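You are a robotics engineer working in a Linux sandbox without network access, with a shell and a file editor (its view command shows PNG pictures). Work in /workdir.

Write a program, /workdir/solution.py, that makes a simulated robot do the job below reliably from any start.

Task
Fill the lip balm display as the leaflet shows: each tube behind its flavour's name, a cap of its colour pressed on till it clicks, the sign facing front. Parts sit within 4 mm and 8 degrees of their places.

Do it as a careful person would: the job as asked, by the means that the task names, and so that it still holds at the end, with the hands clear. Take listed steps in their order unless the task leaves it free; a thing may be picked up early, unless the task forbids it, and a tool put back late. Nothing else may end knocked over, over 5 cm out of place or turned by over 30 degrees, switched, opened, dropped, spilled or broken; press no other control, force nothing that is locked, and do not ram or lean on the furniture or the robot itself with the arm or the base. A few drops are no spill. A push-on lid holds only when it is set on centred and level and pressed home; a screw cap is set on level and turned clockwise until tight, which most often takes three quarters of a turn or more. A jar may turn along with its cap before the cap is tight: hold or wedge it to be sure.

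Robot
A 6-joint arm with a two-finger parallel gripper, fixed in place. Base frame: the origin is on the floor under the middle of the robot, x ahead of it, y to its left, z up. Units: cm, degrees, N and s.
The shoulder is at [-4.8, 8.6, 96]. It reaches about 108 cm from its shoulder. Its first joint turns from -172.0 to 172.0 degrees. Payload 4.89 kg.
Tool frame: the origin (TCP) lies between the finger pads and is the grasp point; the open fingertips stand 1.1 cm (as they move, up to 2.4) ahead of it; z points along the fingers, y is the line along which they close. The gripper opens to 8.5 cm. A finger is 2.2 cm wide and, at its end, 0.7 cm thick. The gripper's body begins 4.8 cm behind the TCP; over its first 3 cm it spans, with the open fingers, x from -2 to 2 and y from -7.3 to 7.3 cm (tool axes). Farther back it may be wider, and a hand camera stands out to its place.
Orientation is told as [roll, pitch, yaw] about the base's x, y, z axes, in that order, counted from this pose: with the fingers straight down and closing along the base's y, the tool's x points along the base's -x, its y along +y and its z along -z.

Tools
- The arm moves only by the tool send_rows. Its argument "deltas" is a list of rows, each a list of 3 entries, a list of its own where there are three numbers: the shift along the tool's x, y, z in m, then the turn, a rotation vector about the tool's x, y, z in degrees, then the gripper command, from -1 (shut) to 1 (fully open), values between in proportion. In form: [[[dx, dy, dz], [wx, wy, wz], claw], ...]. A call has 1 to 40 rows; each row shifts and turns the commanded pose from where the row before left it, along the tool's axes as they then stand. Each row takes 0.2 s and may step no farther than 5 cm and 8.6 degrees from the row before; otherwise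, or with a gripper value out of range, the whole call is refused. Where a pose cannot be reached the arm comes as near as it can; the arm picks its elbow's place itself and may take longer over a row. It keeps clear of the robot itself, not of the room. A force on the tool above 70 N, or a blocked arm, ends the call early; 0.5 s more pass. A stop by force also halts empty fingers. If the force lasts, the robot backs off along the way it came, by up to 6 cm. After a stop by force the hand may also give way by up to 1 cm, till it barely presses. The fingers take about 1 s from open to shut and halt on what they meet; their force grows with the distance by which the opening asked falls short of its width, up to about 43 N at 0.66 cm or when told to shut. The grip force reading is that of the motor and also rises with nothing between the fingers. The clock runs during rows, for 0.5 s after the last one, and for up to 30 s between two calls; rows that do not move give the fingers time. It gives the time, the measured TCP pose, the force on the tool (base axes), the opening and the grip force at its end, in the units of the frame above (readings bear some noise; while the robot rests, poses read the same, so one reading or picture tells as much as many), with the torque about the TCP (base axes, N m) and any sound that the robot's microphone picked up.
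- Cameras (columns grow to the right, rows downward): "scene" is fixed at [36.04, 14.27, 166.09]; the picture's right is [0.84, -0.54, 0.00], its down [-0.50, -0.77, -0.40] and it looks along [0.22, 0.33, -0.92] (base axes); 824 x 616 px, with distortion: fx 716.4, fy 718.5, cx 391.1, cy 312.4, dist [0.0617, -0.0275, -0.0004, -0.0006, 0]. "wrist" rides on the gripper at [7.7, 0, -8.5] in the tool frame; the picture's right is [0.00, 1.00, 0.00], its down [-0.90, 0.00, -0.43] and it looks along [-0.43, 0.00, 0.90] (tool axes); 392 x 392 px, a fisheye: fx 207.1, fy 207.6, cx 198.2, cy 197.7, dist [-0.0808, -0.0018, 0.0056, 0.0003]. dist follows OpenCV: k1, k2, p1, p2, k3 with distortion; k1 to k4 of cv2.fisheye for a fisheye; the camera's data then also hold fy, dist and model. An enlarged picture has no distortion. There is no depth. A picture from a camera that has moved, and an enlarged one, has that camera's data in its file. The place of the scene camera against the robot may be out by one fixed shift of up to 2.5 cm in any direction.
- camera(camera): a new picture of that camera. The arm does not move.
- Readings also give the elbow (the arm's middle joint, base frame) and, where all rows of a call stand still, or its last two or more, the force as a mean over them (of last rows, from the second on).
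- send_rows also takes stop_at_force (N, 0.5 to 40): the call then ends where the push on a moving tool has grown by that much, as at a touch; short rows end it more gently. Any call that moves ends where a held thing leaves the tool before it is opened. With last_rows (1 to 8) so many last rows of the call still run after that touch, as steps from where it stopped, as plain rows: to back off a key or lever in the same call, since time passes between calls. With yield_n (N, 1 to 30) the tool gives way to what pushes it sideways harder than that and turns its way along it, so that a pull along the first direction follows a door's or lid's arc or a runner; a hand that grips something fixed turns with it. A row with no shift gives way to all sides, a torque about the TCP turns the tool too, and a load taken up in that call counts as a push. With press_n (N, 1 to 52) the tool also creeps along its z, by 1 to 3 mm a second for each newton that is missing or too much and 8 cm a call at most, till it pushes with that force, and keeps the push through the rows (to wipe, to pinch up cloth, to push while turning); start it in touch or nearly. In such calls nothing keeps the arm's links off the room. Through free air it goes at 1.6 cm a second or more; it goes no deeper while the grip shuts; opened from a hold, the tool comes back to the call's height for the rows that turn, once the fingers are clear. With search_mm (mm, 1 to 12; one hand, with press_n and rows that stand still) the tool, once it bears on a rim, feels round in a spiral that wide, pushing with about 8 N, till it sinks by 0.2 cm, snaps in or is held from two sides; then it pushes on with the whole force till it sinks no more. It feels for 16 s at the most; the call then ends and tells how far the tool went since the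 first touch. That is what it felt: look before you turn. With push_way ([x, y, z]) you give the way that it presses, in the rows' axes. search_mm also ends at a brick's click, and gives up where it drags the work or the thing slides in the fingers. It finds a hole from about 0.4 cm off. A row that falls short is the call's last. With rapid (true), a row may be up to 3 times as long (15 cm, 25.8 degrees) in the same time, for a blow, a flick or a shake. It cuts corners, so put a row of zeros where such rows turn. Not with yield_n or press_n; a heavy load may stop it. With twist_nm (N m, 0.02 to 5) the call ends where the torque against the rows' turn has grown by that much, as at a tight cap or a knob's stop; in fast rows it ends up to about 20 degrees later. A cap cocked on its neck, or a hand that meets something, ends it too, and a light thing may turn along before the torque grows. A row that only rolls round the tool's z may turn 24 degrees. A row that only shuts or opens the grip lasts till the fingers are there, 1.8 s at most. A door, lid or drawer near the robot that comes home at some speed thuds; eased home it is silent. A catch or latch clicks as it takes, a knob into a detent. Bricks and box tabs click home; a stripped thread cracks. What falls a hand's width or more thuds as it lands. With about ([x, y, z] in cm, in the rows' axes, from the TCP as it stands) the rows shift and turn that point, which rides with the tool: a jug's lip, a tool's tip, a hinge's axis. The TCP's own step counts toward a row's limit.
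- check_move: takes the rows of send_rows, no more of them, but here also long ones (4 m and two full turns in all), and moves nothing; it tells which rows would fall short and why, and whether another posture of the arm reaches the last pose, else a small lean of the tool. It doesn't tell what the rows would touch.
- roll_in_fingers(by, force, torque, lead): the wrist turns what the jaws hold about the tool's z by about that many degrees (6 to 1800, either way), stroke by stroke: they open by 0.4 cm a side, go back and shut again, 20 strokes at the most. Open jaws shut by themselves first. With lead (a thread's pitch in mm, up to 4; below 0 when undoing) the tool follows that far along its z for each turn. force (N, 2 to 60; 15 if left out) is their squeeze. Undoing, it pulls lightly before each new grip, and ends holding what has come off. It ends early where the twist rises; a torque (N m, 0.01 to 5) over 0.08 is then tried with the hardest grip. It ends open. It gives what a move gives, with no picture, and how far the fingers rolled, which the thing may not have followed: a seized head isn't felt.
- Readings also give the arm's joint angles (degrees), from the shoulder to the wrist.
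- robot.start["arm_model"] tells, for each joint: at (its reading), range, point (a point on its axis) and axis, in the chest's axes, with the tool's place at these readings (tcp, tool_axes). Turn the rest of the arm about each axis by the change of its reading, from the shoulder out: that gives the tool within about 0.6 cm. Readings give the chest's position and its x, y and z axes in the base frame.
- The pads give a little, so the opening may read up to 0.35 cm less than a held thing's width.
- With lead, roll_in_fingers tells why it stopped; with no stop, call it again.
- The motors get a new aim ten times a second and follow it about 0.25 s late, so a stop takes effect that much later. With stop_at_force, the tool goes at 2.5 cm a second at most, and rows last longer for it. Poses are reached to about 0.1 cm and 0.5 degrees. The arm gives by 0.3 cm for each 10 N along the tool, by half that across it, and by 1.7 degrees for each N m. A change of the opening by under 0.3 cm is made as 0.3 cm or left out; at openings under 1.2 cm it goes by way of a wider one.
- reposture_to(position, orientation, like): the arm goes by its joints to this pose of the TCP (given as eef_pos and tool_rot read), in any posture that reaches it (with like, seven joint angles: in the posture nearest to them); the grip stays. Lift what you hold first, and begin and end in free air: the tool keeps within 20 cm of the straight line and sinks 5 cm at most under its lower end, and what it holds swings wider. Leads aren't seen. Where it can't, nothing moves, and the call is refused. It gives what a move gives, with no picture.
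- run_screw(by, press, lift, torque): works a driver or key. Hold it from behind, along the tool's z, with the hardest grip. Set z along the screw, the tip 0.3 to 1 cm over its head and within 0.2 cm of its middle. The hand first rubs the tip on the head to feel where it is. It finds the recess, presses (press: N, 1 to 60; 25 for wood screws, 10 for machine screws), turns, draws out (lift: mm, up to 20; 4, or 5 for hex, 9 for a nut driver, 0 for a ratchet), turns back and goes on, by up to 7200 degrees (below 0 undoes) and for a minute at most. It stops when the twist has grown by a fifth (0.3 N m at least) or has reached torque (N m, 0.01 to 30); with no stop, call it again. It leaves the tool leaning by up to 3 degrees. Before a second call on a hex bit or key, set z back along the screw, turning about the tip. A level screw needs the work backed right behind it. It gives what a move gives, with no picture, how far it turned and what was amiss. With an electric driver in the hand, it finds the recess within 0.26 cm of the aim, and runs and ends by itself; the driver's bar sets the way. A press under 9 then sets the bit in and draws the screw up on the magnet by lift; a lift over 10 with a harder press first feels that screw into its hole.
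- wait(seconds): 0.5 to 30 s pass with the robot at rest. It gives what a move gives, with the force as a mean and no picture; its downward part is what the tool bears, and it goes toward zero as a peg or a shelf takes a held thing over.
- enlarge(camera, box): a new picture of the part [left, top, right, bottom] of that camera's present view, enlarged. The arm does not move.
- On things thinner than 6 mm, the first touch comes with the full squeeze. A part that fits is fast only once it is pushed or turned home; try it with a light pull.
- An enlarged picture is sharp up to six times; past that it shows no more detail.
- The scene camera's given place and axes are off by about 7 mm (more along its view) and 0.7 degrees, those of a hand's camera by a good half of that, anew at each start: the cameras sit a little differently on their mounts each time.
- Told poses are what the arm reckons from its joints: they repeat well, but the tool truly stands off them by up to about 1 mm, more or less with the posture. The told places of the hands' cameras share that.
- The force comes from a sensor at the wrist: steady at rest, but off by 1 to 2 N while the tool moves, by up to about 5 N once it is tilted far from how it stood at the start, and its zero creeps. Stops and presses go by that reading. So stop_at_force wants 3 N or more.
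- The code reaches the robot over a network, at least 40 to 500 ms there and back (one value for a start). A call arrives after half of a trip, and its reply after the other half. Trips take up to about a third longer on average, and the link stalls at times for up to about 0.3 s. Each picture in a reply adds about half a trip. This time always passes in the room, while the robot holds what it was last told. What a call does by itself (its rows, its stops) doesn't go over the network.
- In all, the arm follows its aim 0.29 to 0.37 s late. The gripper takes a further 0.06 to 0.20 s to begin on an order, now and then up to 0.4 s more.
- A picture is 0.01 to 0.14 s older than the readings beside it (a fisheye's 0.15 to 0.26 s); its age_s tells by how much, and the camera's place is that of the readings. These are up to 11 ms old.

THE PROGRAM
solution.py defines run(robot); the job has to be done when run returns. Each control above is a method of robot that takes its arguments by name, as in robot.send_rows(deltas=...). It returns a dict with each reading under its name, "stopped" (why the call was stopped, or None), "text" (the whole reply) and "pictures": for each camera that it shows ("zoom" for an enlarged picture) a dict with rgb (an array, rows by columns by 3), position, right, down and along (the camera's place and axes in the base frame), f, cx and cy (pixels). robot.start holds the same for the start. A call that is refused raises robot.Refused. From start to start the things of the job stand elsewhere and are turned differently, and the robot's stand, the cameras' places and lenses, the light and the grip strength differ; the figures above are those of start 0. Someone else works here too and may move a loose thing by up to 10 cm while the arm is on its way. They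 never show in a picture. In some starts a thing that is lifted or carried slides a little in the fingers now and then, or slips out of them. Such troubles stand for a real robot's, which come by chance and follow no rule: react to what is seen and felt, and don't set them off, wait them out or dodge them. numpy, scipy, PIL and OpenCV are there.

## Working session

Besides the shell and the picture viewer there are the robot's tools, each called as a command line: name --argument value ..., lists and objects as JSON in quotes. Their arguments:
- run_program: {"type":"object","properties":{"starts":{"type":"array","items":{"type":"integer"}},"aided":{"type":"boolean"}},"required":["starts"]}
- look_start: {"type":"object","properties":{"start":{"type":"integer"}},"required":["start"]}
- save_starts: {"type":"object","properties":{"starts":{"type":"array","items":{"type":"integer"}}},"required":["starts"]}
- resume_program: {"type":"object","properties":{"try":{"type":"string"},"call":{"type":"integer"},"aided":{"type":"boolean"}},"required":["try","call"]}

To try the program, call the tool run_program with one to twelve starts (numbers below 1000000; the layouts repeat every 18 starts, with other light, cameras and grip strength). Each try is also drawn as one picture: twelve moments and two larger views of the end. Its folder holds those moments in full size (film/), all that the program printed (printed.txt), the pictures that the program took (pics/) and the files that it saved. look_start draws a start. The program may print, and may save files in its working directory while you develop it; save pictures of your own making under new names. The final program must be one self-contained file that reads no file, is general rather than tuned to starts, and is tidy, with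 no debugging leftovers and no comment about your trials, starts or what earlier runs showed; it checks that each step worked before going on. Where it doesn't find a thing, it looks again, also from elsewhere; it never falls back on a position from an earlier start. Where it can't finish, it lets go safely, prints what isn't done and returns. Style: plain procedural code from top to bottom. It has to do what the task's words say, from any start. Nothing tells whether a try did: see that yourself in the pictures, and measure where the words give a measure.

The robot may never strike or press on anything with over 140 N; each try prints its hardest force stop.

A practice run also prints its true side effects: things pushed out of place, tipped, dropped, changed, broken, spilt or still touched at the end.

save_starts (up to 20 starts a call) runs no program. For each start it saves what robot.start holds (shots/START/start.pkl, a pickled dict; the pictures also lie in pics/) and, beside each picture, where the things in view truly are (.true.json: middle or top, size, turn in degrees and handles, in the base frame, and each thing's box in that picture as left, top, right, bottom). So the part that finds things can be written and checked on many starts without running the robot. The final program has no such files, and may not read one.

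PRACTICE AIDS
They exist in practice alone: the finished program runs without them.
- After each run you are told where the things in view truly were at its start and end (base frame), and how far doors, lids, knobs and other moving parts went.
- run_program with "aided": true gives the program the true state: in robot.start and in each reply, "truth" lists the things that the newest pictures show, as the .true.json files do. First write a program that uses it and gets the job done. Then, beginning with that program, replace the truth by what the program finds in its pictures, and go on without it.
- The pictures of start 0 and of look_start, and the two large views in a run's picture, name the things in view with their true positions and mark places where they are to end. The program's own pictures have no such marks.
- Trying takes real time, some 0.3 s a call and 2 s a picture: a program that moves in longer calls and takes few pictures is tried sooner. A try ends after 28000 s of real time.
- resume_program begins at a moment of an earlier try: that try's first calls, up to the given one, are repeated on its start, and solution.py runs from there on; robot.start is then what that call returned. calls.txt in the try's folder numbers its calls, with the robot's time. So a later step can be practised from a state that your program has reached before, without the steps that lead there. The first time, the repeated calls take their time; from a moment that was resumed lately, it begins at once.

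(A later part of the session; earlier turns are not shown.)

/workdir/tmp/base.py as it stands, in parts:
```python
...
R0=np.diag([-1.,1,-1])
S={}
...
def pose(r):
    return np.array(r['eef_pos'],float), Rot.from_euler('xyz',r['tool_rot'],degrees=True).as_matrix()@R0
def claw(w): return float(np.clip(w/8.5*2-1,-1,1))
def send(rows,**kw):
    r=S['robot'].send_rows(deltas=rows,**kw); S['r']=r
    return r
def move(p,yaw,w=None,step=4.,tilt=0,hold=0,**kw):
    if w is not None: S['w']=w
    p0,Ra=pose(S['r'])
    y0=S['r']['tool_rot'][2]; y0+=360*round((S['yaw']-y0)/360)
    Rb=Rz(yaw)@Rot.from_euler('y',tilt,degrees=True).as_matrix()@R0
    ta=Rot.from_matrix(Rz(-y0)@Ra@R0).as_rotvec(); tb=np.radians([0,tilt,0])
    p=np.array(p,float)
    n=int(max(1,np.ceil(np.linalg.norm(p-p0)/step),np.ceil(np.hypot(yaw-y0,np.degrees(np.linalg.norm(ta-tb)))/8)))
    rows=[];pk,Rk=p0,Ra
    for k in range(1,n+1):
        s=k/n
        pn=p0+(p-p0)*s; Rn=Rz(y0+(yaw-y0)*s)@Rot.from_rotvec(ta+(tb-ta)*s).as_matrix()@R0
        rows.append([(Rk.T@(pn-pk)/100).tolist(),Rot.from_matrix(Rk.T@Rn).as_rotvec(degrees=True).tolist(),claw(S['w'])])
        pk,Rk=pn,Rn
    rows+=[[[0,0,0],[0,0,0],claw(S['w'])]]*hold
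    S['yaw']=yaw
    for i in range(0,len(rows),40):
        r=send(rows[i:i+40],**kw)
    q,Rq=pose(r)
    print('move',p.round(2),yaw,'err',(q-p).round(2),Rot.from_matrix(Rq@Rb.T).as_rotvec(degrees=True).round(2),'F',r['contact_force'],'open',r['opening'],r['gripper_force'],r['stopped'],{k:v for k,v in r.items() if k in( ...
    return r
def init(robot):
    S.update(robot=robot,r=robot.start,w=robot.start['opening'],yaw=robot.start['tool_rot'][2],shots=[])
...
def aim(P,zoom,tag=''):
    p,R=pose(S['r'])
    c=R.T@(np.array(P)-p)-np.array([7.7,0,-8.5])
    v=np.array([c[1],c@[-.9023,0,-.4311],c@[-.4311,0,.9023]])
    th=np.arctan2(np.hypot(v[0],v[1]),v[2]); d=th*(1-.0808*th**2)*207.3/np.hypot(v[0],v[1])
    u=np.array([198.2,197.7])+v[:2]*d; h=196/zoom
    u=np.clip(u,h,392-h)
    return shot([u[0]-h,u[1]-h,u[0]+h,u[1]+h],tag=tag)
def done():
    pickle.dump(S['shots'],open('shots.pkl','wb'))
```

run_program --starts '[7]' --aided true

```text
start 7: the program ran to its end; ended at 52 s after 42 calls; force stops 0; side effects: none; picture: runs/004_start7/film.png
truly, at the start (base frame, cm): lip balm display middle [66.2, 39.9, 78.2], turned -77.0 degrees; mint lip balm middle [54.4, 60.0, 77.6], turned -69.0 degrees; mint lip balm middle [51.8, 54.1, 77.6], turned -19.0 degrees; mint lip balm middle [57.1, 65.9, 77.6], turned 31.0 degrees; rose lip balm middle [48.5, 62.7, 77.6], turned -69.0 degrees; rose lip balm middle [56.1, 55.7, 77.6], turned -19.0 degrees; rose lip balm middle [58.8, 61.6, 77.6], turned 31.0 degrees; honey lip balm middle [50.1, 58.4, 77.6], turned -69.0 degrees; honey lip balm middle [52.8, 64.3, 77.6], turned -19.0 degrees; honey lip balm middle [60.4, 57.3, 77.6], turned 31.0 degrees; display sign middle [70.0, 17.1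, 78.0], turned -115.0 degrees; green cap middle [49.0, 16.2, 75.3], turned -97.0 degrees; green cap middle [54.1, 23.9, 75.3], turned -97.0 degrees; green cap middle [57.7, 19.3, 75.3], turned -97.0 degrees; pink cap middle [49.5, 20.3, 75.3], turned -97.0 degrees; pink cap middle [58.2, 23.4, 75.3], turned -97.0 degrees
truly, at the end (base frame, cm): lip balm display middle [66.2, 39.9, 78.2], turned -77.0 degrees; mint lip balm middle [51.8, 54.1, 77.6], turned -19.0 degrees; rose lip balm middle [48.5, 62.7, 77.6], turned -69.0 degrees; honey lip balm middle [50.1, 58.4, 77.6], turned -69.0 degrees; display sign middle [70.0, 17.1, 78.0], turned -115.0 degrees; green cap middle [49.0, 16.2, 75.3], turned -97.0 degrees; green cap middle [54.1, 23.9, 75.3], turned -97.0 degrees; green cap middle [57.7, 19.3, 75.3], turned -97.0 degrees; pink cap middle [49.5, 20.3, 75.3], turned -97.0 degrees; pink cap middle [58.2, 23.4, 75.3], turned -97.0 degrees; pink cap middle [57.2, 15.2, 75.3], turned -97.0 degrees; yellow cap middle [50.0, 24.4, 75.3], turned -97.0 degrees; yellow cap middle [53.6, 19.8, 75.3], turned -97.0 degrees; yellow cap middle [53.1, 15.7, 75.3], turned -97.0 degrees; sign rest middle [70.0, 17.1, 74.9], turned -115.0 degrees; bath oil vial middle [71.3, 3.5, 77.6], turned -90.0 degrees
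move [ 62.  38. 112.] 0 err [-0.03 -0.02  0.06] [0.  0.1 0. ] F [0.1, 0.1, 0.1] open 8.53 0.1 None {}
move [ 62.  38. 112.] 0 err [-0.02 -0.04  0.02] [0.1 0.  0. ] F [-0.2, 0.2, -0.1] open 8.53 0.0 None {}
move [ 62.  38. 112.] 0 err [ 0.02  0.04 -0.11] [0.1 0.  0. ] F [-0.1, 0.6, 0.0] open 8.53 0.0 None {}
move [ 66.2  39.9 100. ] 13.0 err [ 0.08 -0.11  0.03] [-0.41  0.01 -0.1 ] F [0.2, 0.9, 0.6] open 8.53 0.0 None {}
move [71.07 41.02 95.  ] 13.0 err [-0.01  0.1   0.08] [ 0.04 -0.19 -0.1 ] F [-0.3, 0.2, 0.4] open 8.53 0.1 None {}
move [ 66.2  39.9 100. ] 103.0 err [ 0.04 -0.07 -0.05] [ 0.24 -0.15 -0.1 ] F [0.4, 0.4, 0.2] open 8.53 0.0 None {}
move [ 66.2  39.9 100. ] -77.0 err [ 0.05 -0.09 -0.05] [0.15 0.24 0.3 ] F [0.1, 0.1, 0.2] open 8.53 0.1 None {}
move [ 66.2  39.9 100. ] 183.0 err [ 0.05 -0.07 -0.04] [-0.29 -0.12  0.1 ] F [-0.2, 0.6, 0.2] open 8.53 0.1 None {}
move [62.3 39.  95. ] 13.0 err [-0.02  0.05 -0.12] [ 0.19  0.04 -0.  ] F [0.0, 0.1, 0.4] open 8.53 0.0 None {}
move [62.1 60.  92. ] 21 err [ 0.   -0.01 -0.09] [-0.13  0.06 -0.2 ] F [-0.3, 0.1, 0.4] open 2.81 0.0 None {}
move [54.4 60.  86. ] 21 err [ 0.   -0.02  0.01] [-0.22  0.02  0.3 ] F [0.5, 0.2, 0.3] open 2.81 0.0 None {}
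move [ 54.4  60.  100. ] 0 err [-0.01 -0.05  0.07] [ 0.3 -0.  -0.1] F [-0.2, 0.1, 0.0] open 2.81 0.1 None {}
move [ 58.6  19.8 100. ] 0 err [-0.04 -0.03  0.08] [ 0.2 -0.1 -0.1] F [-0.2, 1.1, 0.4] open 2.81 0.1 None {}
move [58.6 19.8 88. ] 0 err [ 0.04 -0.01  0.  ] [-0.1  0.1 -0.1] F [-0.2, 0.1, 1.0] open 2.81 0.1 None {}
move [53.6 19.8 81. ] 0 err [ 0.01 -0.13 -0.02] [-0.1  0.  -0.1] F [0.4, 0.5, 0.4] open 2.81 0.1 None {}
move [53.6 19.8 95. ] 0 err [-0.06  0.09  0.07] [-0.1  0.  -0.1] F [-0.5, 0.5, -0.1] open 2.81 0.0 None {}
move [70.  17.1 92. ] -25 err [0.08 0.06 0.05] [-0.17 -0.14  0.3 ] F [-0.7, 0.3, 0.4] open 2.81 0.1 None {}
move [70.  17.1 90. ] 65 err [-0.03  0.01 -0.06] [-0.09  0.04 -0.2 ] F [-0.5, 0.5, 0.5] open 2.81 0.0 None {}
['stopped', 'text', '1.59 times; it has an f, cx and cy of its own', 'truth', 'pictures']
```

```bash
cd /workdir; ls runs/004_start7; cat > tmp/sheet.py <<'E'
import sys,pickle,numpy as np
from PIL import Image,ImageDraw
def sheet(ims,out,cols=4,labels=None,sz=392):
    rows=(len(ims)+cols-1)//cols
    M=Image.new('RGB',(sz*cols,sz*rows))
    for i,a in enumerate(ims):
        im=Image.fromarray(np.ascontiguousarray(a)) if not isinstance(a,Image.Image) else a.copy()
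        s=sz/max(im.size)
        if s!=1: im=im.resize((int(im.size[0]*s),int(im.size[1]*s)),Image.LANCZOS)
        ImageDraw.Draw(im).text((3,3),str(labels[i] if labels else i),fill=(255,255,0),font_size=14,stroke_width=1,stroke_fill=(0,0,0))
        M.paste(im,(sz*(i%cols),sz*(i//cols)))
    M.save(out,quality=92)
if __name__=='__main__':
    sh=pickle.load(open(sys.argv[1],'rb'))
    a,b=int(sys.argv[2]),int(sys.argv[3])
    sheet([s['pic']['rgb'] for s in sh[a:b]],'tmp/s.jpg',labels=[f"{i} {sh[i]['tag']} f{sh[i]['pic']['f']}" for i in range(a,min(b,len(sh)))])
E
python3 tmp/sheet.py runs/004_start7/shots.pkl 0 12; cp tmp/s.jpg tmp/s1.jpg;  python3 tmp/sheet.py runs/004_start7/shots.pkl 12 24
```

```text
calls.txt
film
film.png
pics
printed.txt
shots.pkl
solution.py
```

View /workdir/tmp/s1.jpg

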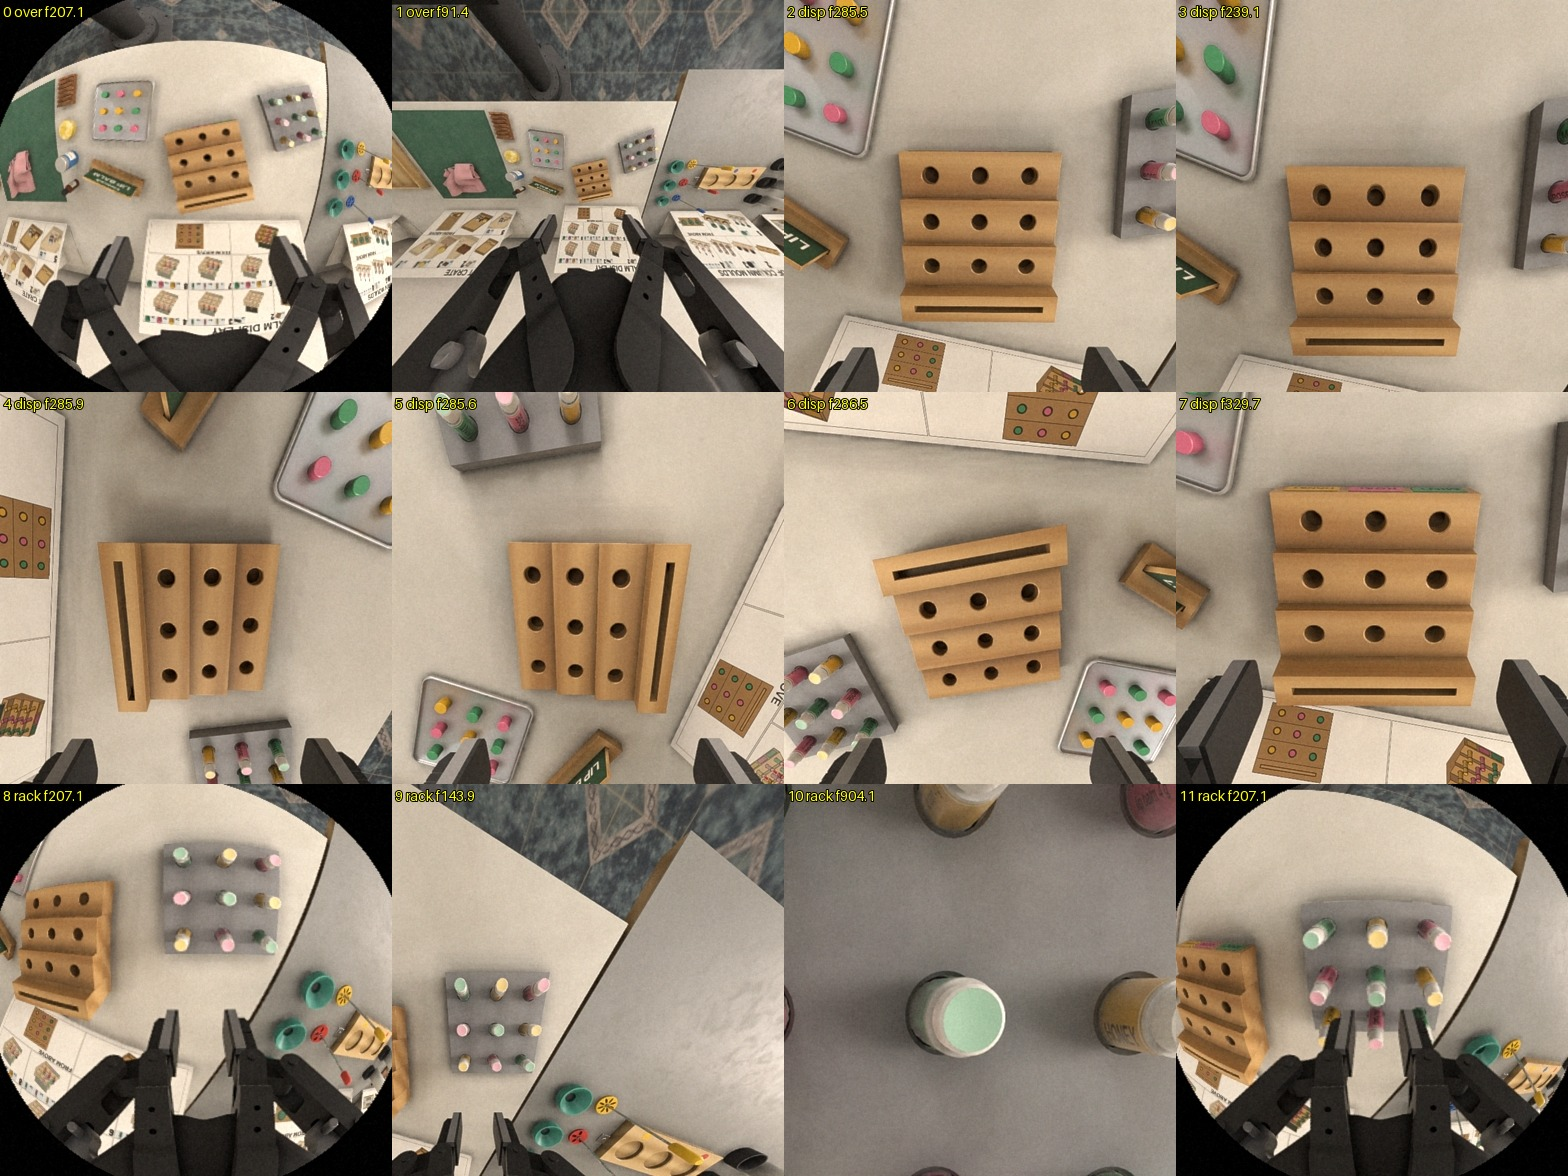

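View /workdir/tmp/s.jpg

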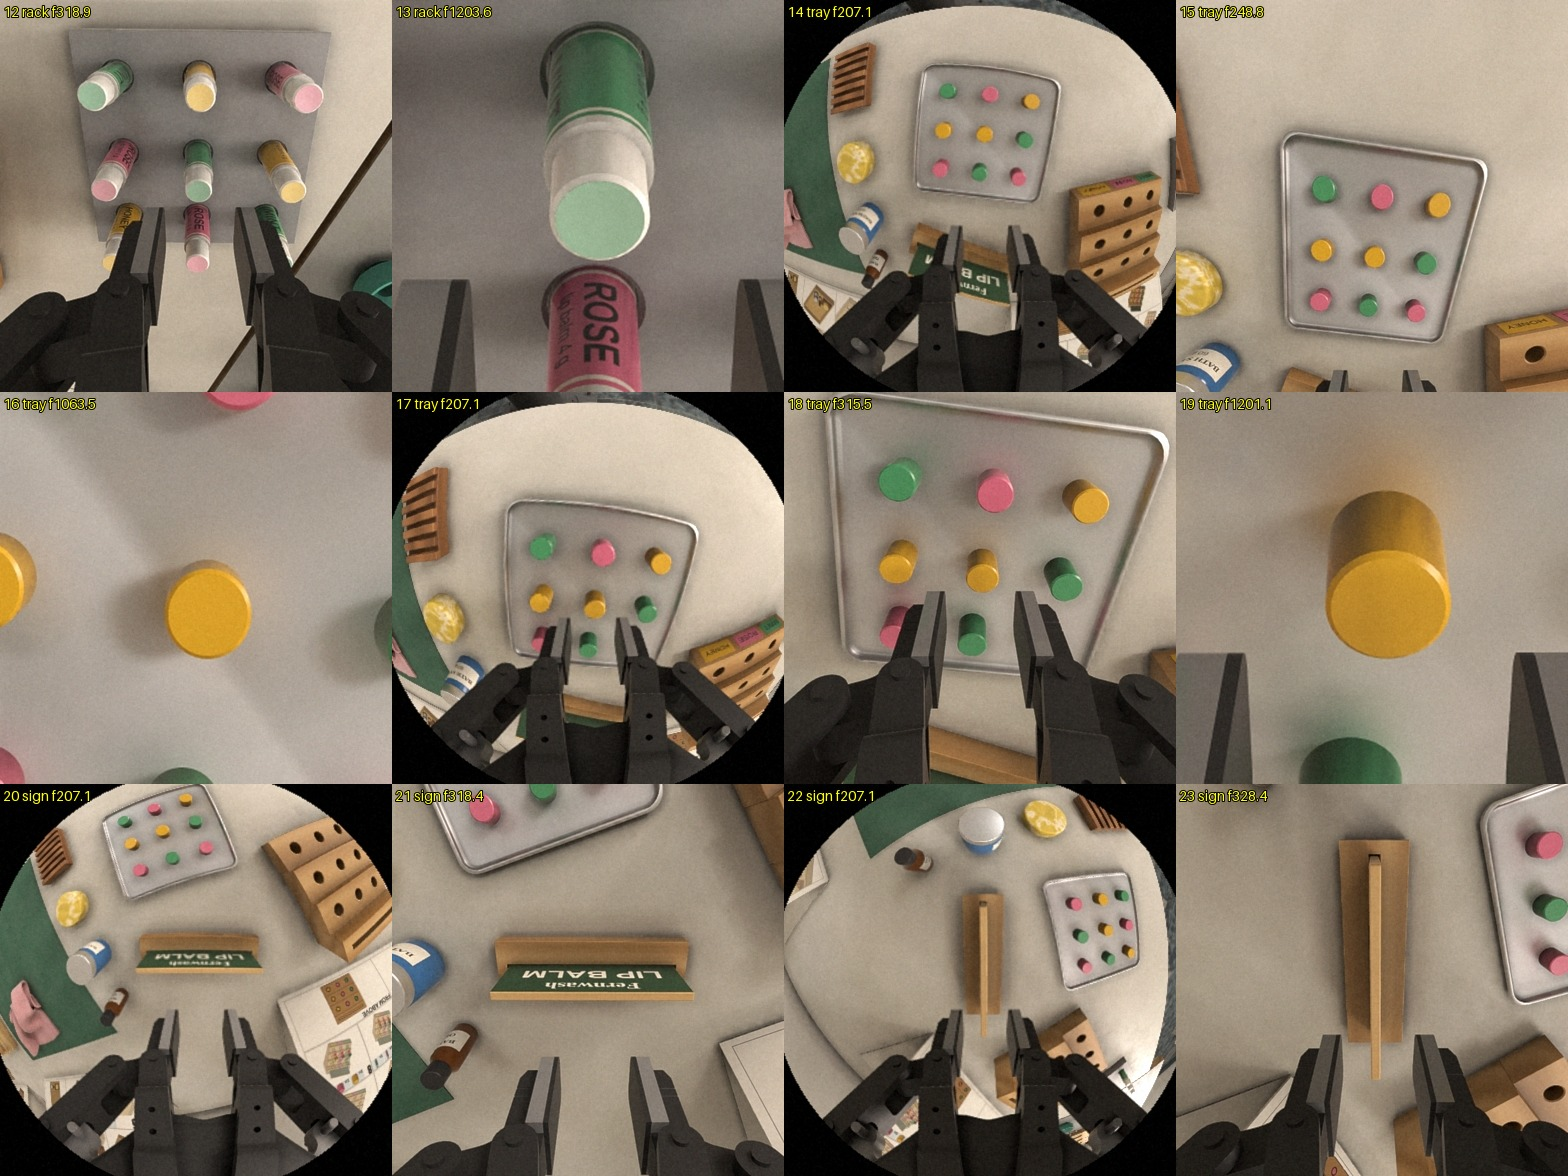

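```bash
cd /workdir; cat tmp/base.py > solution.py; cat >> solution.py <<'E'
def run(robot):
    init(robot)
    move([62,38,100],0,2.8,hold=3)
    c=claw(2.8)
    def t(name,rows,**kw):
        r=send(rows,**kw); print(name,r['eef_pos'],r['tool_rot'],r['contact_force'],r['opening'],r['time_s'])
    Z=[[0,0,0],[0,0,0],c]
    for i in range(4): t('zero',[Z])
    for i in range(2):
        r=robot.wait(seconds=1);print('wait',r['eef_pos'],r['tool_rot'])
    for i in range(6): t('x.02',[[[0.0002,0,0],[0,0,0],c]])
    for i in range(6): t('y.05',[[[0,0.0005,0],[0,0,0],c]])
    for i in range(8): t('z+-2',[[[0,0,0.02*(-1)**i],[0,0,0],c]])
    for i in range(8): t('z+-2 hold',[[[0,0,0.02*(-1)**i],[0,0,0],c],Z,Z,Z])
    for i in range(8): t('x+-5',[[[0.025*(-1)**i,0,0],[0,0,0],c]]*2)
    for i in range(6): t('z+-2 saf',[[[0,0,0.005*(-1)**i],[0,0,0],c]]*4,stop_at_force=5)
    for i in range(4): t('rot',[[[0,0,0],[.2,0,0],c]])
E
cat > tmp/geo.py <<'E'
import pickle,numpy as np,cv2
from scipy.optimize import least_squares
from scipy.spatial.transform import Rotation as Rot
sh=pickle.load(open('runs/004_start7/shots.pkl','rb'))
from PIL import Image
for i in (7,4): Image.fromarray(sh[i]['pic']['rgb']).resize((980,980),Image.BICUBIC).save(f'tmp/g{i}.png')
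for s in sh[:9]:
    p=s['pic'];r=s['r'];R=Rot.from_euler('xyz',r['tool_rot'],degrees=True).as_matrix()@np.diag([-1.,1,-1])
    print((R.T@(p['position']-r['eef_pos'])).round(3),(R.T@p['along']).round(4),(R.T@p['right']).round(4),p['f'],p['cx'],p['cy'])
E
python3 tmp/geo.py
```

```text
[ 7.645 -0.05  -8.367] [-4.301e-01 -5.000e-04  9.029e-01] [-1.4e-03  1.0e+00 -1.0e-04] 207.1 198.2 197.7
[ 7.66  -0.025 -8.42 ] [-4.299e-01 -9.000e-04  9.029e-01] [-1.5e-03  1.0e+00  3.0e-04] 91.4 195.8 195.8
[ 7.685 -0.046 -8.426] [-4.294e-01  2.000e-04  9.031e-01] [-9.0000e-04  1.0001e+00 -6.0000e-04] 285.5 190.9 289.6
[ 7.661 -0.075 -8.417] [-4.291e-01  2.000e-04  9.032e-01] [-1.4e-03  1.0e+00 -9.0e-04] 239.1 198.4 346.5
[ 7.751e+00 -2.000e-03 -8.377e+00] [-4.315e-01  5.000e-04  9.021e-01] [-3.e-04  1.e+00 -7.e-04] 285.9 193.9 288.9
[ 7.622  0.019 -8.404] [-0.4307 -0.0015  0.9025] [-3.0000e-04  1.0001e+00  1.7000e-03] 285.6 195.1 288.9
[ 7.716  0.05  -8.406] [-0.4317 -0.0011  0.9021] [-9.000e-04  9.999e-01  8.000e-04] 286.5 199.1 288.0
[ 7.662 -0.039 -8.42 ] [-4.287e-01  4.000e-04  9.034e-01] [-2.e-04  1.e+00 -5.e-04] 329.7 197.8 201.4
[ 7.682 -0.065 -8.427] [-4.290e-01 -2.000e-04  9.033e-01] [-2.e-04  1.e+00  2.e-04] 207.1 198.2 197.7
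```

run_program --starts '[7]'

```text
start 7: the program ran to its end; ended at 60 s after 53 calls; force stops 0; side effects: none; picture: runs/005_start7/film.png
truly, at the start (base frame, cm): lip balm display middle [66.2, 39.9, 78.2], turned -77.0 degrees; mint lip balm middle [54.4, 60.0, 77.6], turned -69.0 degrees; mint lip balm middle [51.8, 54.1, 77.6], turned -19.0 degrees; mint lip balm middle [57.1, 65.9, 77.6], turned 31.0 degrees; rose lip balm middle [48.5, 62.7, 77.6], turned -69.0 degrees; rose lip balm middle [56.1, 55.7, 77.6], turned -19.0 degrees; rose lip balm middle [58.8, 61.6, 77.6], turned 31.0 degrees; honey lip balm middle [50.1, 58.4, 77.6], turned -69.0 degrees; honey lip balm middle [52.8, 64.3, 77.6], turned -19.0 degrees; honey lip balm middle [60.4, 57.3, 77.6], turned 31.0 degrees; display sign middle [70.0, 17.1, 78.0], turned -115.0 degrees; green cap middle [49.0, 16.2, 75.3], turned -97.0 degrees; green cap middle [54.1, 23.9, 75.3], turned -97.0 degrees; green cap middle [57.7, 19.3, 75.3], turned -97.0 degrees; pink cap middle [49.5, 20.3, 75.3], turned -97.0 degrees; pink cap middle [58.2, 23.4, 75.3], turned -97.0 degrees
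truly, at the end (base frame, cm): lip balm display middle [66.2, 39.9, 78.2], turned -77.0 degrees; mint lip balm middle [54.4, 60.0, 77.6], turned -69.0 degrees; mint lip balm middle [51.8, 54.1, 77.6], turned -19.0 degrees; mint lip balm middle [57.1, 65.9, 77.6], turned 31.0 degrees; rose lip balm middle [48.5, 62.7, 77.6], turned -69.0 degrees; rose lip balm middle [56.1, 55.7, 77.6], turned -19.0 degrees; rose lip balm middle [58.8, 61.6, 77.6], turned 31.0 degrees; honey lip balm middle [50.1, 58.4, 77.6], turned -69.0 degrees; honey lip balm middle [52.8, 64.3, 77.6], turned -19.0 degrees; honey lip balm middle [60.4, 57.3, 77.6], turned 31.0 degrees; display sign middle [70.0, 17.1, 78.0], turned -115.0 degrees; green cap middle [49.0, 16.2, 75.3], turned -97.0 degrees; green cap middle [54.1, 23.9, 75.3], turned -97.0 degrees; green cap middle [57.7, 19.3, 75.3], turned -97.0 degrees; pink cap middle [49.5, 20.3, 75.3], turned -97.0 degrees; pink cap middle [58.2, 23.4, 75.3], turned -97.0 degrees
0] [-0.2, -0.1, -0.2] 2.81 19.5
z+-2 [61.9, 38.29, 98.03] [0.0, 0.0, 0.0] [-0.2, -0.3, 0.3] 2.81 20.4
z+-2 [61.89, 38.27, 99.99] [0.1, -0.1, 0.0] [0.1, 0.4, 0.0] 2.81 21.3
z+-2 [61.9, 38.27, 98.02] [0.0, 0.0, 0.0] [0.3, 0.8, 0.3] 2.81 22.2
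z+-2 [61.88, 38.27, 100.02] [0.1, -0.1, 0.0] [-0.1, 0.5, 0.2] 2.81 23.1
z+-2 [61.88, 38.29, 98.05] [0.0, 0.0, 0.0] [0.0, 0.6, 0.8] 2.81 24.0
z+-2 [61.87, 38.26, 100.01] [0.1, -0.1, 0.0] [-0.3, 0.2, -0.1] 2.81 24.9
z+-2 [61.92, 38.27, 97.98] [0.0, 0.0, 0.0] [-0.1, 0.1, 0.6] 2.81 25.8
z+-2 [61.88, 38.27, 100.03] [0.1, -0.1, 0.0] [-0.6, 0.3, -0.3] 2.81 26.7
z+-2 hold [61.92, 38.26, 98.01] [0.1, -0.1, 0.0] [-0.1, 0.2, 0.3] 2.81 28.2
z+-2 hold [61.91, 38.27, 100.03] [0.1, -0.1, 0.0] [0.0, 0.3, -0.6] 2.81 29.6
z+-2 hold [61.9, 38.28, 98.02] [0.1, -0.1, 0.0] [0.1, 0.1, 0.8] 2.81 31.1
z+-2 hold [61.89, 38.27, 99.99] [0.1, -0.1, 0.0] [-0.3, 0.6, -0.1] 2.81 32.6
z+-2 hold [61.89, 38.29, 98.04] [0.1, -0.1, 0.0] [0.0, 0.5, 0.7] 2.81 34.1
z+-2 hold [61.9, 38.26, 99.99] [0.1, -0.1, 0.0] [-0.2, 0.3, 0.1] 2.81 35.6
z+-2 hold [61.93, 38.26, 98.05] [0.1, -0.1, 0.0] [0.2, 0.6, 0.4] 2.81 37.1
z+-2 hold [61.88, 38.27, 100.03] [0.1, -0.1, 0.0] [-0.1, 0.3, -0.5] 2.81 38.6
x+-5 [56.9, 38.25, 100.0] [0.1, -0.2, -0.1] [0.2, 0.3, 0.1] 2.81 39.7
x+-5 [61.89, 38.27, 100.04] [0.0, 0.0, 0.0] [0.0, 0.7, 0.3] 2.81 40.8
x+-5 [56.92, 38.28, 100.02] [0.1, -0.2, -0.1] [0.0, 0.8, -0.3] 2.81 41.9
x+-5 [61.9, 38.3, 100.0] [0.1, 0.0, 0.0] [-0.7, 0.6, 0.3] 2.81 43.0
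x+-5 [56.88, 38.32, 100.02] [0.1, -0.2, 0.0] [-0.3, 0.6, 0.5] 2.81 44.1
x+-5 [61.9, 38.3, 100.03] [0.0, 0.0, 0.0] [-0.2, 0.5, 0.3] 2.81 45.2
x+-5 [56.89, 38.27, 99.99] [0.1, -0.2, 0.0] [0.4, 0.6, -0.4] 2.81 46.3
x+-5 [61.9, 38.24, 99.99] [0.0, 0.0, 0.0] [-0.3, 0.0, 0.1] 2.81 47.4
z+-2 saf [61.87, 38.27, 98.02] [0.0, -0.1, 0.0] [0.0, 0.7, 0.3] 2.81 48.9
z+-2 saf [61.85, 38.26, 100.0] [0.1, -0.1, 0.0] [-0.1, 0.2, -0.3] 2.81 50.4
z+-2 saf [61.88, 38.24, 98.03] [0.0, -0.1, 0.0] [-0.1, 0.2, 0.9] 2.81 51.9
z+-2 saf [61.85, 38.25, 100.04] [0.1, -0.1, 0.0] [-0.1, 0.8, 0.0] 2.81 53.4
z+-2 saf [61.89, 38.26, 98.0] [0.0, -0.1, 0.0] [-0.1, 0.1, 0.9] 2.81 54.9
z+-2 saf [61.88, 38.26, 99.97] [0.1, -0.1, 0.0] [0.0, 0.3, -0.3] 2.81 56.4
rot [61.88, 38.26, 99.96] [0.1, -0.1, 0.0] [0.0, 0.4, -0.4] 2.81 57.2
rot [61.87, 38.27, 99.96] [-0.4, 0.1, 0.0] [-0.2, 0.6, -0.3] 2.81 58.1
rot [61.88, 38.27, 99.96] [-0.4, 0.1, 0.0] [-0.3, 0.5, -0.2] 2.81 59.0
rot [61.86, 38.31, 99.96] [-1.0, -0.2, 0.0] [-0.3, 1.3, -0.6] 2.81 59.9
```

View /workdir/tmp/g7.png

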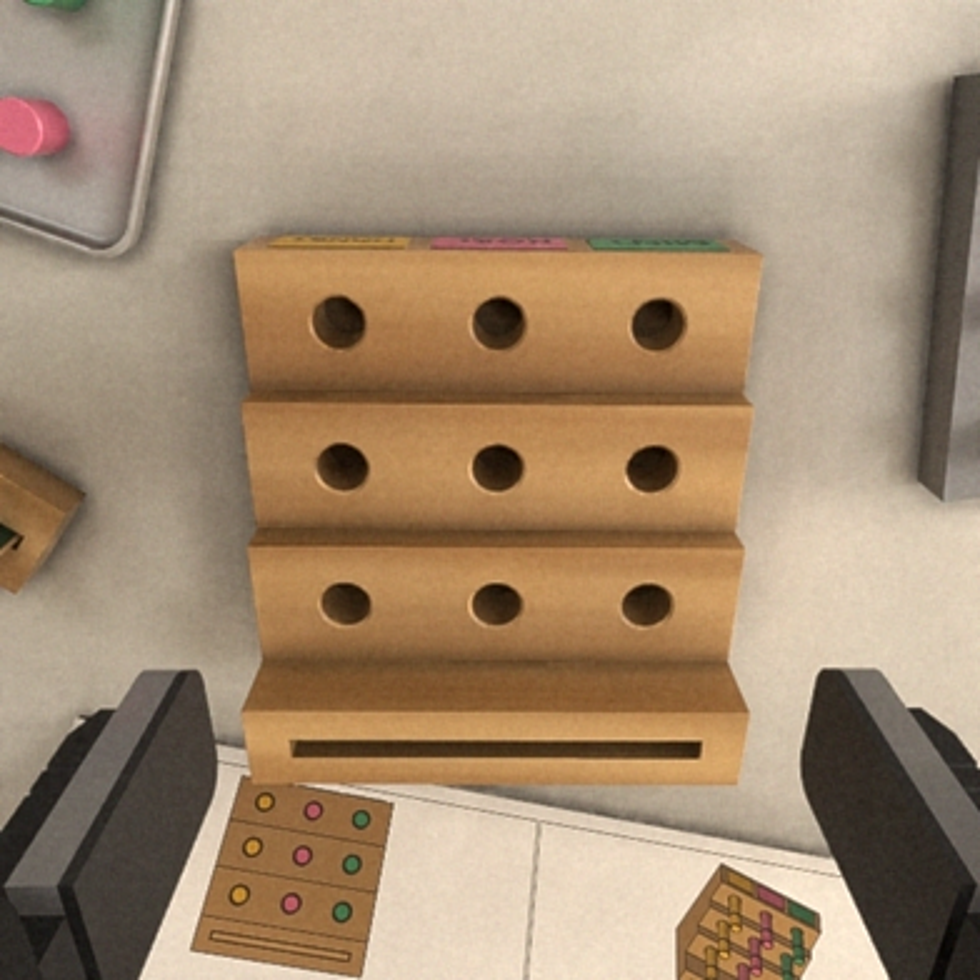

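```bash
cd /workdir; head -22 runs/005_start7/printed.txt; cat > tmp/geo.py <<'E'
import pickle,numpy as np,cv2
from scipy.optimize import least_squares
from scipy.spatial.transform import Rotation as Rot
from scipy import ndimage as ni
sh=pickle.load(open('runs/004_start7/shots.pkl','rb'))
def cam(p):
    M=np.array([p['right'],p['down'],p['along']]).T
    u,_,v=np.linalg.svd(M); return np.array(p['position']),u@v
def proj(p,X,he=np.zeros(6)):
    c,M=cam(p); c=c+M@he[:3]; M=M@Rot.from_rotvec(he[3:]).as_matrix()
    v=(X-c)@M
    return v[...,:2]/v[...,2:]*p['f']+[p['cx'],p['cy']]
Rz=lambda a:Rot.from_euler('z',a,degrees=True).as_matrix()
H=np.array([[x,y,z] for y,z in((-5.85,77),(-1.35,78.5),(3.15,80)) for x in(-5,0,5)])
W=H@Rz(-77).T+[66.2,39.9,0]
obs=[]
for i in range(2,8):
    p=sh[i]['pic'];g=p['rgb'].astype(float).mean(2)
    U=proj(p,W);o=[]
    for u in U:
        x,y=np.round(u).astype(int);h=17
        pa=g[y-h:y+h+1,x-h:x+h+1]
        th=(np.percentile(pa,70)*0.5+np.percentile(pa,8)*.5)
        l,n=ni.label(pa<th)
        k=np.argmax([((l==j)[8:-8,8:-8]).sum() for j in range(1,n+1)])+1
        c=ni.center_of_mass(l==k);o.append([x-h+c[1],y-h+c[0]])
    obs.append(np.array(o)); print(i,(np.array(o)-U).mean(0))
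def res(q):
    X=q[6:].reshape(9,3)
    return np.concatenate([(proj(sh[i+2]['pic'],X,q[:6])-obs[i]).ravel() for i in range(6)]+[q[:3]*.5])
s=least_squares(res,np.r_[np.zeros(6),W.ravel()])
print(s.x[:3],np.degrees(s.x[3:6]),np.sqrt((s.fun**2).mean()))
X=s.x[6:].reshape(9,3); print(((X-[66.2,39.9,0])@Rz(-77)).round(2))
print(s.fun[:-3].reshape(6,9,2).mean(1).round(2))
E
python3 tmp/geo.py
```

```text
move [ 62.  38. 100.] 0 err [0.01 0.03 0.01] [ 0.1 -0.1  0. ] F [-0.5, 0.7, 0.1] open 2.81 0.2 None {}
zero [62.0, 38.02, 100.02] [0.1, -0.1, 0.0] [-0.3, 0.3, 0.6] 2.81 3.0
zero [62.0, 38.02, 100.01] [0.1, -0.1, 0.0] [-0.2, 0.6, 0.0] 2.81 3.9
zero [62.0, 38.02, 100.01] [0.1, -0.1, 0.0] [-0.4, 0.3, 0.3] 2.81 4.8
zero [62.0, 38.02, 100.01] [0.1, -0.1, 0.0] [-0.1, 0.0, 0.2] 2.81 5.7
wait [62.0, 38.02, 100.01] [0.1, -0.1, 0.0]
wait [62.0, 38.02, 100.01] [0.1, -0.1, 0.0]
x.02 [62.0, 38.02, 100.01] [0.1, -0.1, 0.0] [-0.5, 0.4, 0.5] 2.81 9.7
x.02 [62.0, 38.02, 100.01] [0.1, -0.1, 0.0] [-0.1, 0.6, 0.4] 2.81 10.6
x.02 [62.0, 38.02, 100.01] [0.1, -0.1, 0.0] [-0.2, 0.5, 0.3] 2.81 11.5
x.02 [61.91, 37.97, 99.98] [0.1, -0.1, 0.0] [-0.4, 0.5, -0.5] 2.81 12.4
x.02 [61.87, 37.95, 100.0] [0.1, -0.1, 0.0] [-0.4, 0.9, 0.1] 2.81 13.3
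x.02 [61.87, 37.95, 100.0] [0.1, -0.1, 0.0] [-0.3, 0.7, -0.1] 2.81 14.2
y.05 [61.91, 38.06, 99.99] [0.0, -0.1, 0.0] [-0.1, 0.7, -0.2] 2.81 15.1
y.05 [61.92, 38.06, 99.98] [0.1, -0.1, 0.0] [-0.3, 0.8, -0.4] 2.81 15.9
y.05 [61.87, 38.19, 99.97] [0.0, -0.1, 0.0] [0.2, 0.2, 0.1] 2.81 16.9
y.05 [61.87, 38.18, 99.97] [0.1, -0.1, 0.0] [-0.1, 0.2, 0.2] 2.81 17.7
y.05 [61.9, 38.27, 100.0] [0.0, -0.1, 0.0] [0.1, 0.1, -0.1] 2.81 18.6
y.05 [61.91, 38.28, 100.0] [0.1, -0.1, 0.0] [-0.2, -0.1, -0.2] 2.81 19.5
z+-2 [61.9, 38.29, 98.03] [0.0, 0.0, 0.0] [-0.2, -0.3, 0.3] 2.81 20.4
z+-2 [61.89, 38.27, 99.99] [0.1, -0.1, 0.0] [0.1, 0.4, 0.0] 2.81 21.3
z+-2 [61.9, 38.27, 98.02] [0.0, 0.0, 0.0] [0.3, 0.8, 0.3] 2.81 22.2
2 [1.41041467 0.45288786]
3 [ 1.2943496  -0.19743214]
4 [3.07274821 2.07449975]
5 [-0.46746826  2.28060288]
6 [1.40662327 3.70636884]
7 [1.95070153 1.04392783]
[-0.17792162 -0.28612953  0.49169574] [0.22202768 0.03678996 0.24715747] 0.09843896789863672
[[-5.060e+00 -5.820e+00  7.697e+01]
 [-7.000e-02 -5.880e+00  7.698e+01]
 [ 4.920e+00 -5.940e+00  7.699e+01]
 [-4.990e+00 -1.450e+00  7.820e+01]
 [ 0.000e+00 -1.500e+00  7.816e+01]
 [ 4.990e+00 -1.560e+00  7.817e+01]
 [-4.940e+00  2.960e+00  7.937e+01]
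 [ 5.000e-02  2.900e+00  7.936e+01]
 [ 5.040e+00  2.830e+00  7.938e+01]]
[[-0.09  0.04]
 [ 0.01 -0.01]
 [-0.05  0.04]
 [ 0.02 -0.15]
 [ 0.12  0.09]
 [ 0.   -0.01]]
```

```bash
cd /workdir; python3 - <<'E'
s=open('tmp/base.py').read()
s=s.replace("""    p0,Ra=pose(S['r'])
    y0=S['r']['tool_rot'][2]; y0+=360*round((S['yaw']-y0)/360)
""","""    p0,Ra=S['cmd'] if S.get('cmd') else pose(S['r'])
    y0=Rot.from_matrix(Ra@R0).as_euler('xyz',degrees=True)[2]; y0+=360*round((S['yaw']-y0)/360)
""")
s=s.replace("""    q,Rq=pose(r)
""","""    q,Rq=pose(r)
    S['cmd']=None if (r['stopped'] or 'press_n' in kw) else (p,Rb)
    ex={k:v for k,v in r.items() if k not in ('stopped', 'text', 'time_s', 'eef_pos', 'tool_rot', 'contact_force', 'ft_torque', 'opening', 'gripper_force', 'joint angles', 'elbow', "joints allow a turn about the tool's z of", 'chest position', 'chest axes', 'truth', 'pictures')}
""").replace("{k:v for k,v in r.items() if k in('sound','sounds')}","r['ft_torque'],ex")
open('tmp/base.py','w').write(s)
E
cat tmp/base.py > solution.py; cat >> solution.py <<'E'
def tr(names):
    r=S['robot'].camera(camera='wrist')
    for t in r['truth']:
        if any(n in t['name'] for n in names): print('   ',t)
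def inhand(z,tag):
    p,R=pose(S['r'])
    aim(p+R@[0,0,z],2.5,tag); aim(p+R@[0,0,z],5,tag)
def run(robot):
    init(robot)
    T={t['name']:t for t in robot.start['truth']}
    D=np.array([66.2,39.9,0]); dy=13-0.7
    L=lambda x,y,z: D+Rz(dy-90)@[x,y,z]
    move([70,17.1,100],65,3.0)
    move([70,17.1,81.4],65,hold=1,step=2)
    move([70,17.1,81.4],65,0,hold=4)
    move([70,17.1,95],65,step=2); inhand(4,'sign'); tr(['sign'])
    move(L(0,6.6,95),dy+90)
    move(L(0,6.6,90.2),dy+90,step=2); inhand(6,'sign');tr(['sign'])
    r=move(L(0,6.6,85),dy+90,step=.3,stop_at_force=6); print(r['text']); inhand(4,'sign');tr(['sign'])
    p,_=pose(S['r'])
    move(p,dy+90,2.2,hold=3)
    move(p+[0,0,8],dy+90,2.2,step=2); inhand(8,'sign');tr(['sign','display'])
    t=np.array([51.8,54.1,0])
    move(t+[0,0,96],21,2.8)
    move(t+[0,0,80.05],21,step=2,hold=1); inhand(3,'tube')
    move(t+[0,0,80.05],21,0,hold=4); inhand(3,'tube')
    move(t+[0,0,92],21,step=2); inhand(3,'tube'); tr(['mint'])
    move(L(-5,2.9,92),dy)
    move(L(-5,2.9,85.6),dy,step=2,hold=1); inhand(4,'tube'); tr(['mint'])
    r=move(L(-5,2.9,81),dy,step=.3,stop_at_force=5); print(r['text']); inhand(3,'tube');tr(['mint'])
    p,_=pose(S['r'])
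    move(p,dy,2.8,hold=3)
    move(p+[0,0,6],dy,step=2); inhand(6,'tube');tr(['mint'])
    c=np.array([49.0,16.2,0])
    move(p+[0,0,12],dy)
    move(c+[0,0,94],-7)
    move(c+[0,0,77.3],-7,step=2,hold=1); inhand(2,'cap')
    move(c+[0,0,77.3],-7,0,hold=4); inhand(2,'cap')
    move(c+[0,0,94],-7,step=2); inhand(2,'cap'); tr(['green'])
    move(L(-5,2.9,94),dy)
    move(L(-5,2.9,87.6),dy,step=2,hold=1); inhand(3,'cap'); tr(['green'])
    r=move(L(-5,2.9,83),dy,step=.2,stop_at_force=4); print(r['text']); inhand(3,'cap');tr(['green'])
    p,_=pose(S['r'])
    r=move(p-[0,0,1.5],dy,step=.1,stop_at_force=25); print(r['text']); inhand(3,'cap');tr(['green'])
    p,_=pose(S['r'])
    move(p,dy,2.8,hold=3)
    move(p+[0,0,6],dy,step=2); inhand(6,'cap');tr(['green','mint'])
    done()
E
```

```text
(no output)
```

run_program --starts '[7]' --aided true

```text
start 7: the program ran to its end; ended at 67 s after 76 calls; force stops 0; side effects: none; picture: runs/006_start7/film.png
truly, at the start (base frame, cm): lip balm display middle [66.2, 39.9, 78.2], turned -77.0 degrees; mint lip balm middle [54.4, 60.0, 77.6], turned -69.0 degrees; mint lip balm middle [51.8, 54.1, 77.6], turned -19.0 degrees; mint lip balm middle [57.1, 65.9, 77.6], turned 31.0 degrees; rose lip balm middle [48.5, 62.7, 77.6], turned -69.0 degrees; rose lip balm middle [56.1, 55.7, 77.6], turned -19.0 degrees; rose lip balm middle [58.8, 61.6, 77.6], turned 31.0 degrees; honey lip balm middle [50.1, 58.4, 77.6], turned -69.0 degrees; honey lip balm middle [52.8, 64.3, 77.6], turned -19.0 degrees; honey lip balm middle [60.4, 57.3, 77.6], turned 31.0 degrees; display sign middle [70.0, 17.1, 78.0], turned -115.0 degrees; green cap middle [49.0, 16.2, 75.3], turned -97.0 degrees; green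 cap middle [54.1, 23.9, 75.3], turned -97.0 degrees; green cap middle [57.7, 19.3, 75.3], turned -97.0 degrees; pink cap middle [49.5, 20.3, 75.3], turned -97.0 degrees; pink cap middle [58.2, 23.4, 75.3], turned -97.0 degrees
truly, at the end (base frame, cm): lip balm display middle [66.2, 39.9, 78.2], turned -77.0 degrees; mint lip balm middle [54.4, 60.0, 77.6], turned -69.0 degrees; mint lip balm middle [68.0, 45.4, 80.9], turned -32.0 degrees; mint lip balm middle [57.1, 65.9, 77.6], turned 31.0 degrees; rose lip balm middle [48.5, 62.7, 77.6], turned -69.0 degrees; rose lip balm middle [56.1, 55.7, 77.6], turned -19.0 degrees; rose lip balm middle [58.8, 61.6, 77.6], turned 31.0 degrees; honey lip balm middle [50.1, 58.4, 77.6], turned -69.0 degrees; honey lip balm middle [52.8, 64.3, 77.6], turned -19.0 degrees; honey lip balm middle [60.4, 57.3, 77.6], turned 31.0 degrees; display sign middle [72.7, 41.3, 84.4], turned -78.0 degrees; green cap middle [68.0, 45.4, 83.6], turned -78.0 degrees; green cap middle [54.1, 23.9, 75.3], turned -97.0 degrees; green cap middle [57.7, 19.3, 75.3], turned -97.0 degrees; pink cap middle [49.5, 20.3, 75.3], turned -97.0 degrees; pink cap middle [58.2, 23.4, 75.3], turned -97.0 degrees
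e': 'green cap', 'centre': [68.0, 45.4, 83.7], 'size': [1.6, 1.6, 1.8], 'yaw': -78.0, 'tilt': 0, 'foot_top_z': [82.8, 84.6]}
    {'name': 'green cap', 'centre': [54.1, 23.9, 75.3], 'size': [1.6, 1.6, 1.8], 'yaw': -97.0, 'tilt': 0, 'foot_top_z': [74.4, 76.2]}
    {'name': 'green cap', 'centre': [57.7, 19.3, 75.3], 'size': [1.6, 1.6, 1.8], 'yaw': -97.0, 'tilt': 0, 'foot_top_z': [74.4, 76.2]}
move [68.   45.36 84.12] 12.3 err [0.08 0.09 1.33] [ 0.14 -0.17 -0.3 ] F [-1.8, -0.6, 24.7] open 1.59 42.9 None [-0.05, 0.06, 0.01] {'heard': 'snap'}
time_s: 63.7
eef_pos: [68.08, 45.45, 85.45]
tool_rot: [0.1, -0.2, 12.0]
contact_force: [-1.8, -0.6, 24.7]
ft_torque: [-0.05, 0.06, 0.01]
opening: 1.59
gripper_force: 42.9
joint angles: [26.2, 45.2, 0.0, 69.6, 114.9, 90.0, 14.2]
elbow: [32.7, 13.88, 126.0]
joints allow a turn about the tool's z of: [160.0, -190.0]
chest position: [-0.06, -0.01, 95.98]
chest axes: [[1.0, 0.0, 0.0006], [0.0, 1.0, 0.0004], [-0.0006, -0.0004, 1.0]]
heard: snap
    {'name': 'green cap', 'centre': [68.1, 45.5, 83.5], 'size': [1.6, 1.6, 1.8], 'yaw': -78.0, 'tilt': 0, 'foot_top_z': [82.6, 84.4]}
    {'name': 'green cap', 'centre': [54.1, 23.9, 75.3], 'size': [1.6, 1.6, 1.8], 'yaw': -97.0, 'tilt': 0, 'foot_top_z': [74.4, 76.2]}
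    {'name': 'green cap', 'centre': [57.7, 19.3, 75.3], 'size': [1.6, 1.6, 1.8], 'yaw': -97.0, 'tilt': 0, 'foot_top_z': [74.4, 76.2]}
move [68.08 45.45 85.45] 12.3 err [-0.06  0.09 -0.04] [ 0.   0.  -0.3] F [0.1, 0.5, 0.4] open 2.81 0.0 None [-0.06, 0.01, 0.0] {'mean force': [-0.03, 0.52, 0.01]}
move [68.08 45.45 91.45] 12.3 err [ 0.01  0.04 -0.04] [ 0.   0.  -0.3] F [-0.1, 0.3, -0.5] open 2.81 0.0 None [-0.05, -0.01, 0.01] {}
    {'name': 'mint lip balm', 'centre': [54.4, 60.0, 77.6], 'size': [1.5, 1.5, 6.2], 'yaw': -69.0, 'tilt': 0, 'foot_top_z': [74.5, 80.7]}
    {'name': 'mint lip balm', 'centre': [68.0, 45.4, 80.9], 'size': [1.5, 1.5, 6.2], 'yaw': -32.0, 'tilt': 0, 'foot_top_z': [77.8, 84.0]}
    {'name': 'mint lip balm', 'centre': [57.1, 65.9, 77.6], 'size': [1.5, 1.5, 6.2], 'yaw': 31.0, 'tilt': 0, 'foot_top_z': [74.5, 80.7]}
    {'name': 'green cap', 'centre': [68.0, 45.4, 83.6], 'size': [1.6, 1.6, 1.8], 'yaw': -78.0, 'tilt': 0, 'foot_top_z': [82.7, 84.5]}
    {'name': 'green cap', 'centre': [54.1, 23.9, 75.3], 'size': [1.6, 1.6, 1.8], 'yaw': -97.0, 'tilt': 0, 'foot_top_z': [74.4, 76.2]}
    {'name': 'green cap', 'centre': [57.7, 19.3, 75.3], 'size': [1.6, 1.6, 1.8], 'yaw': -97.0, 'tilt': 0, 'foot_top_z': [74.4, 76.2]}
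```

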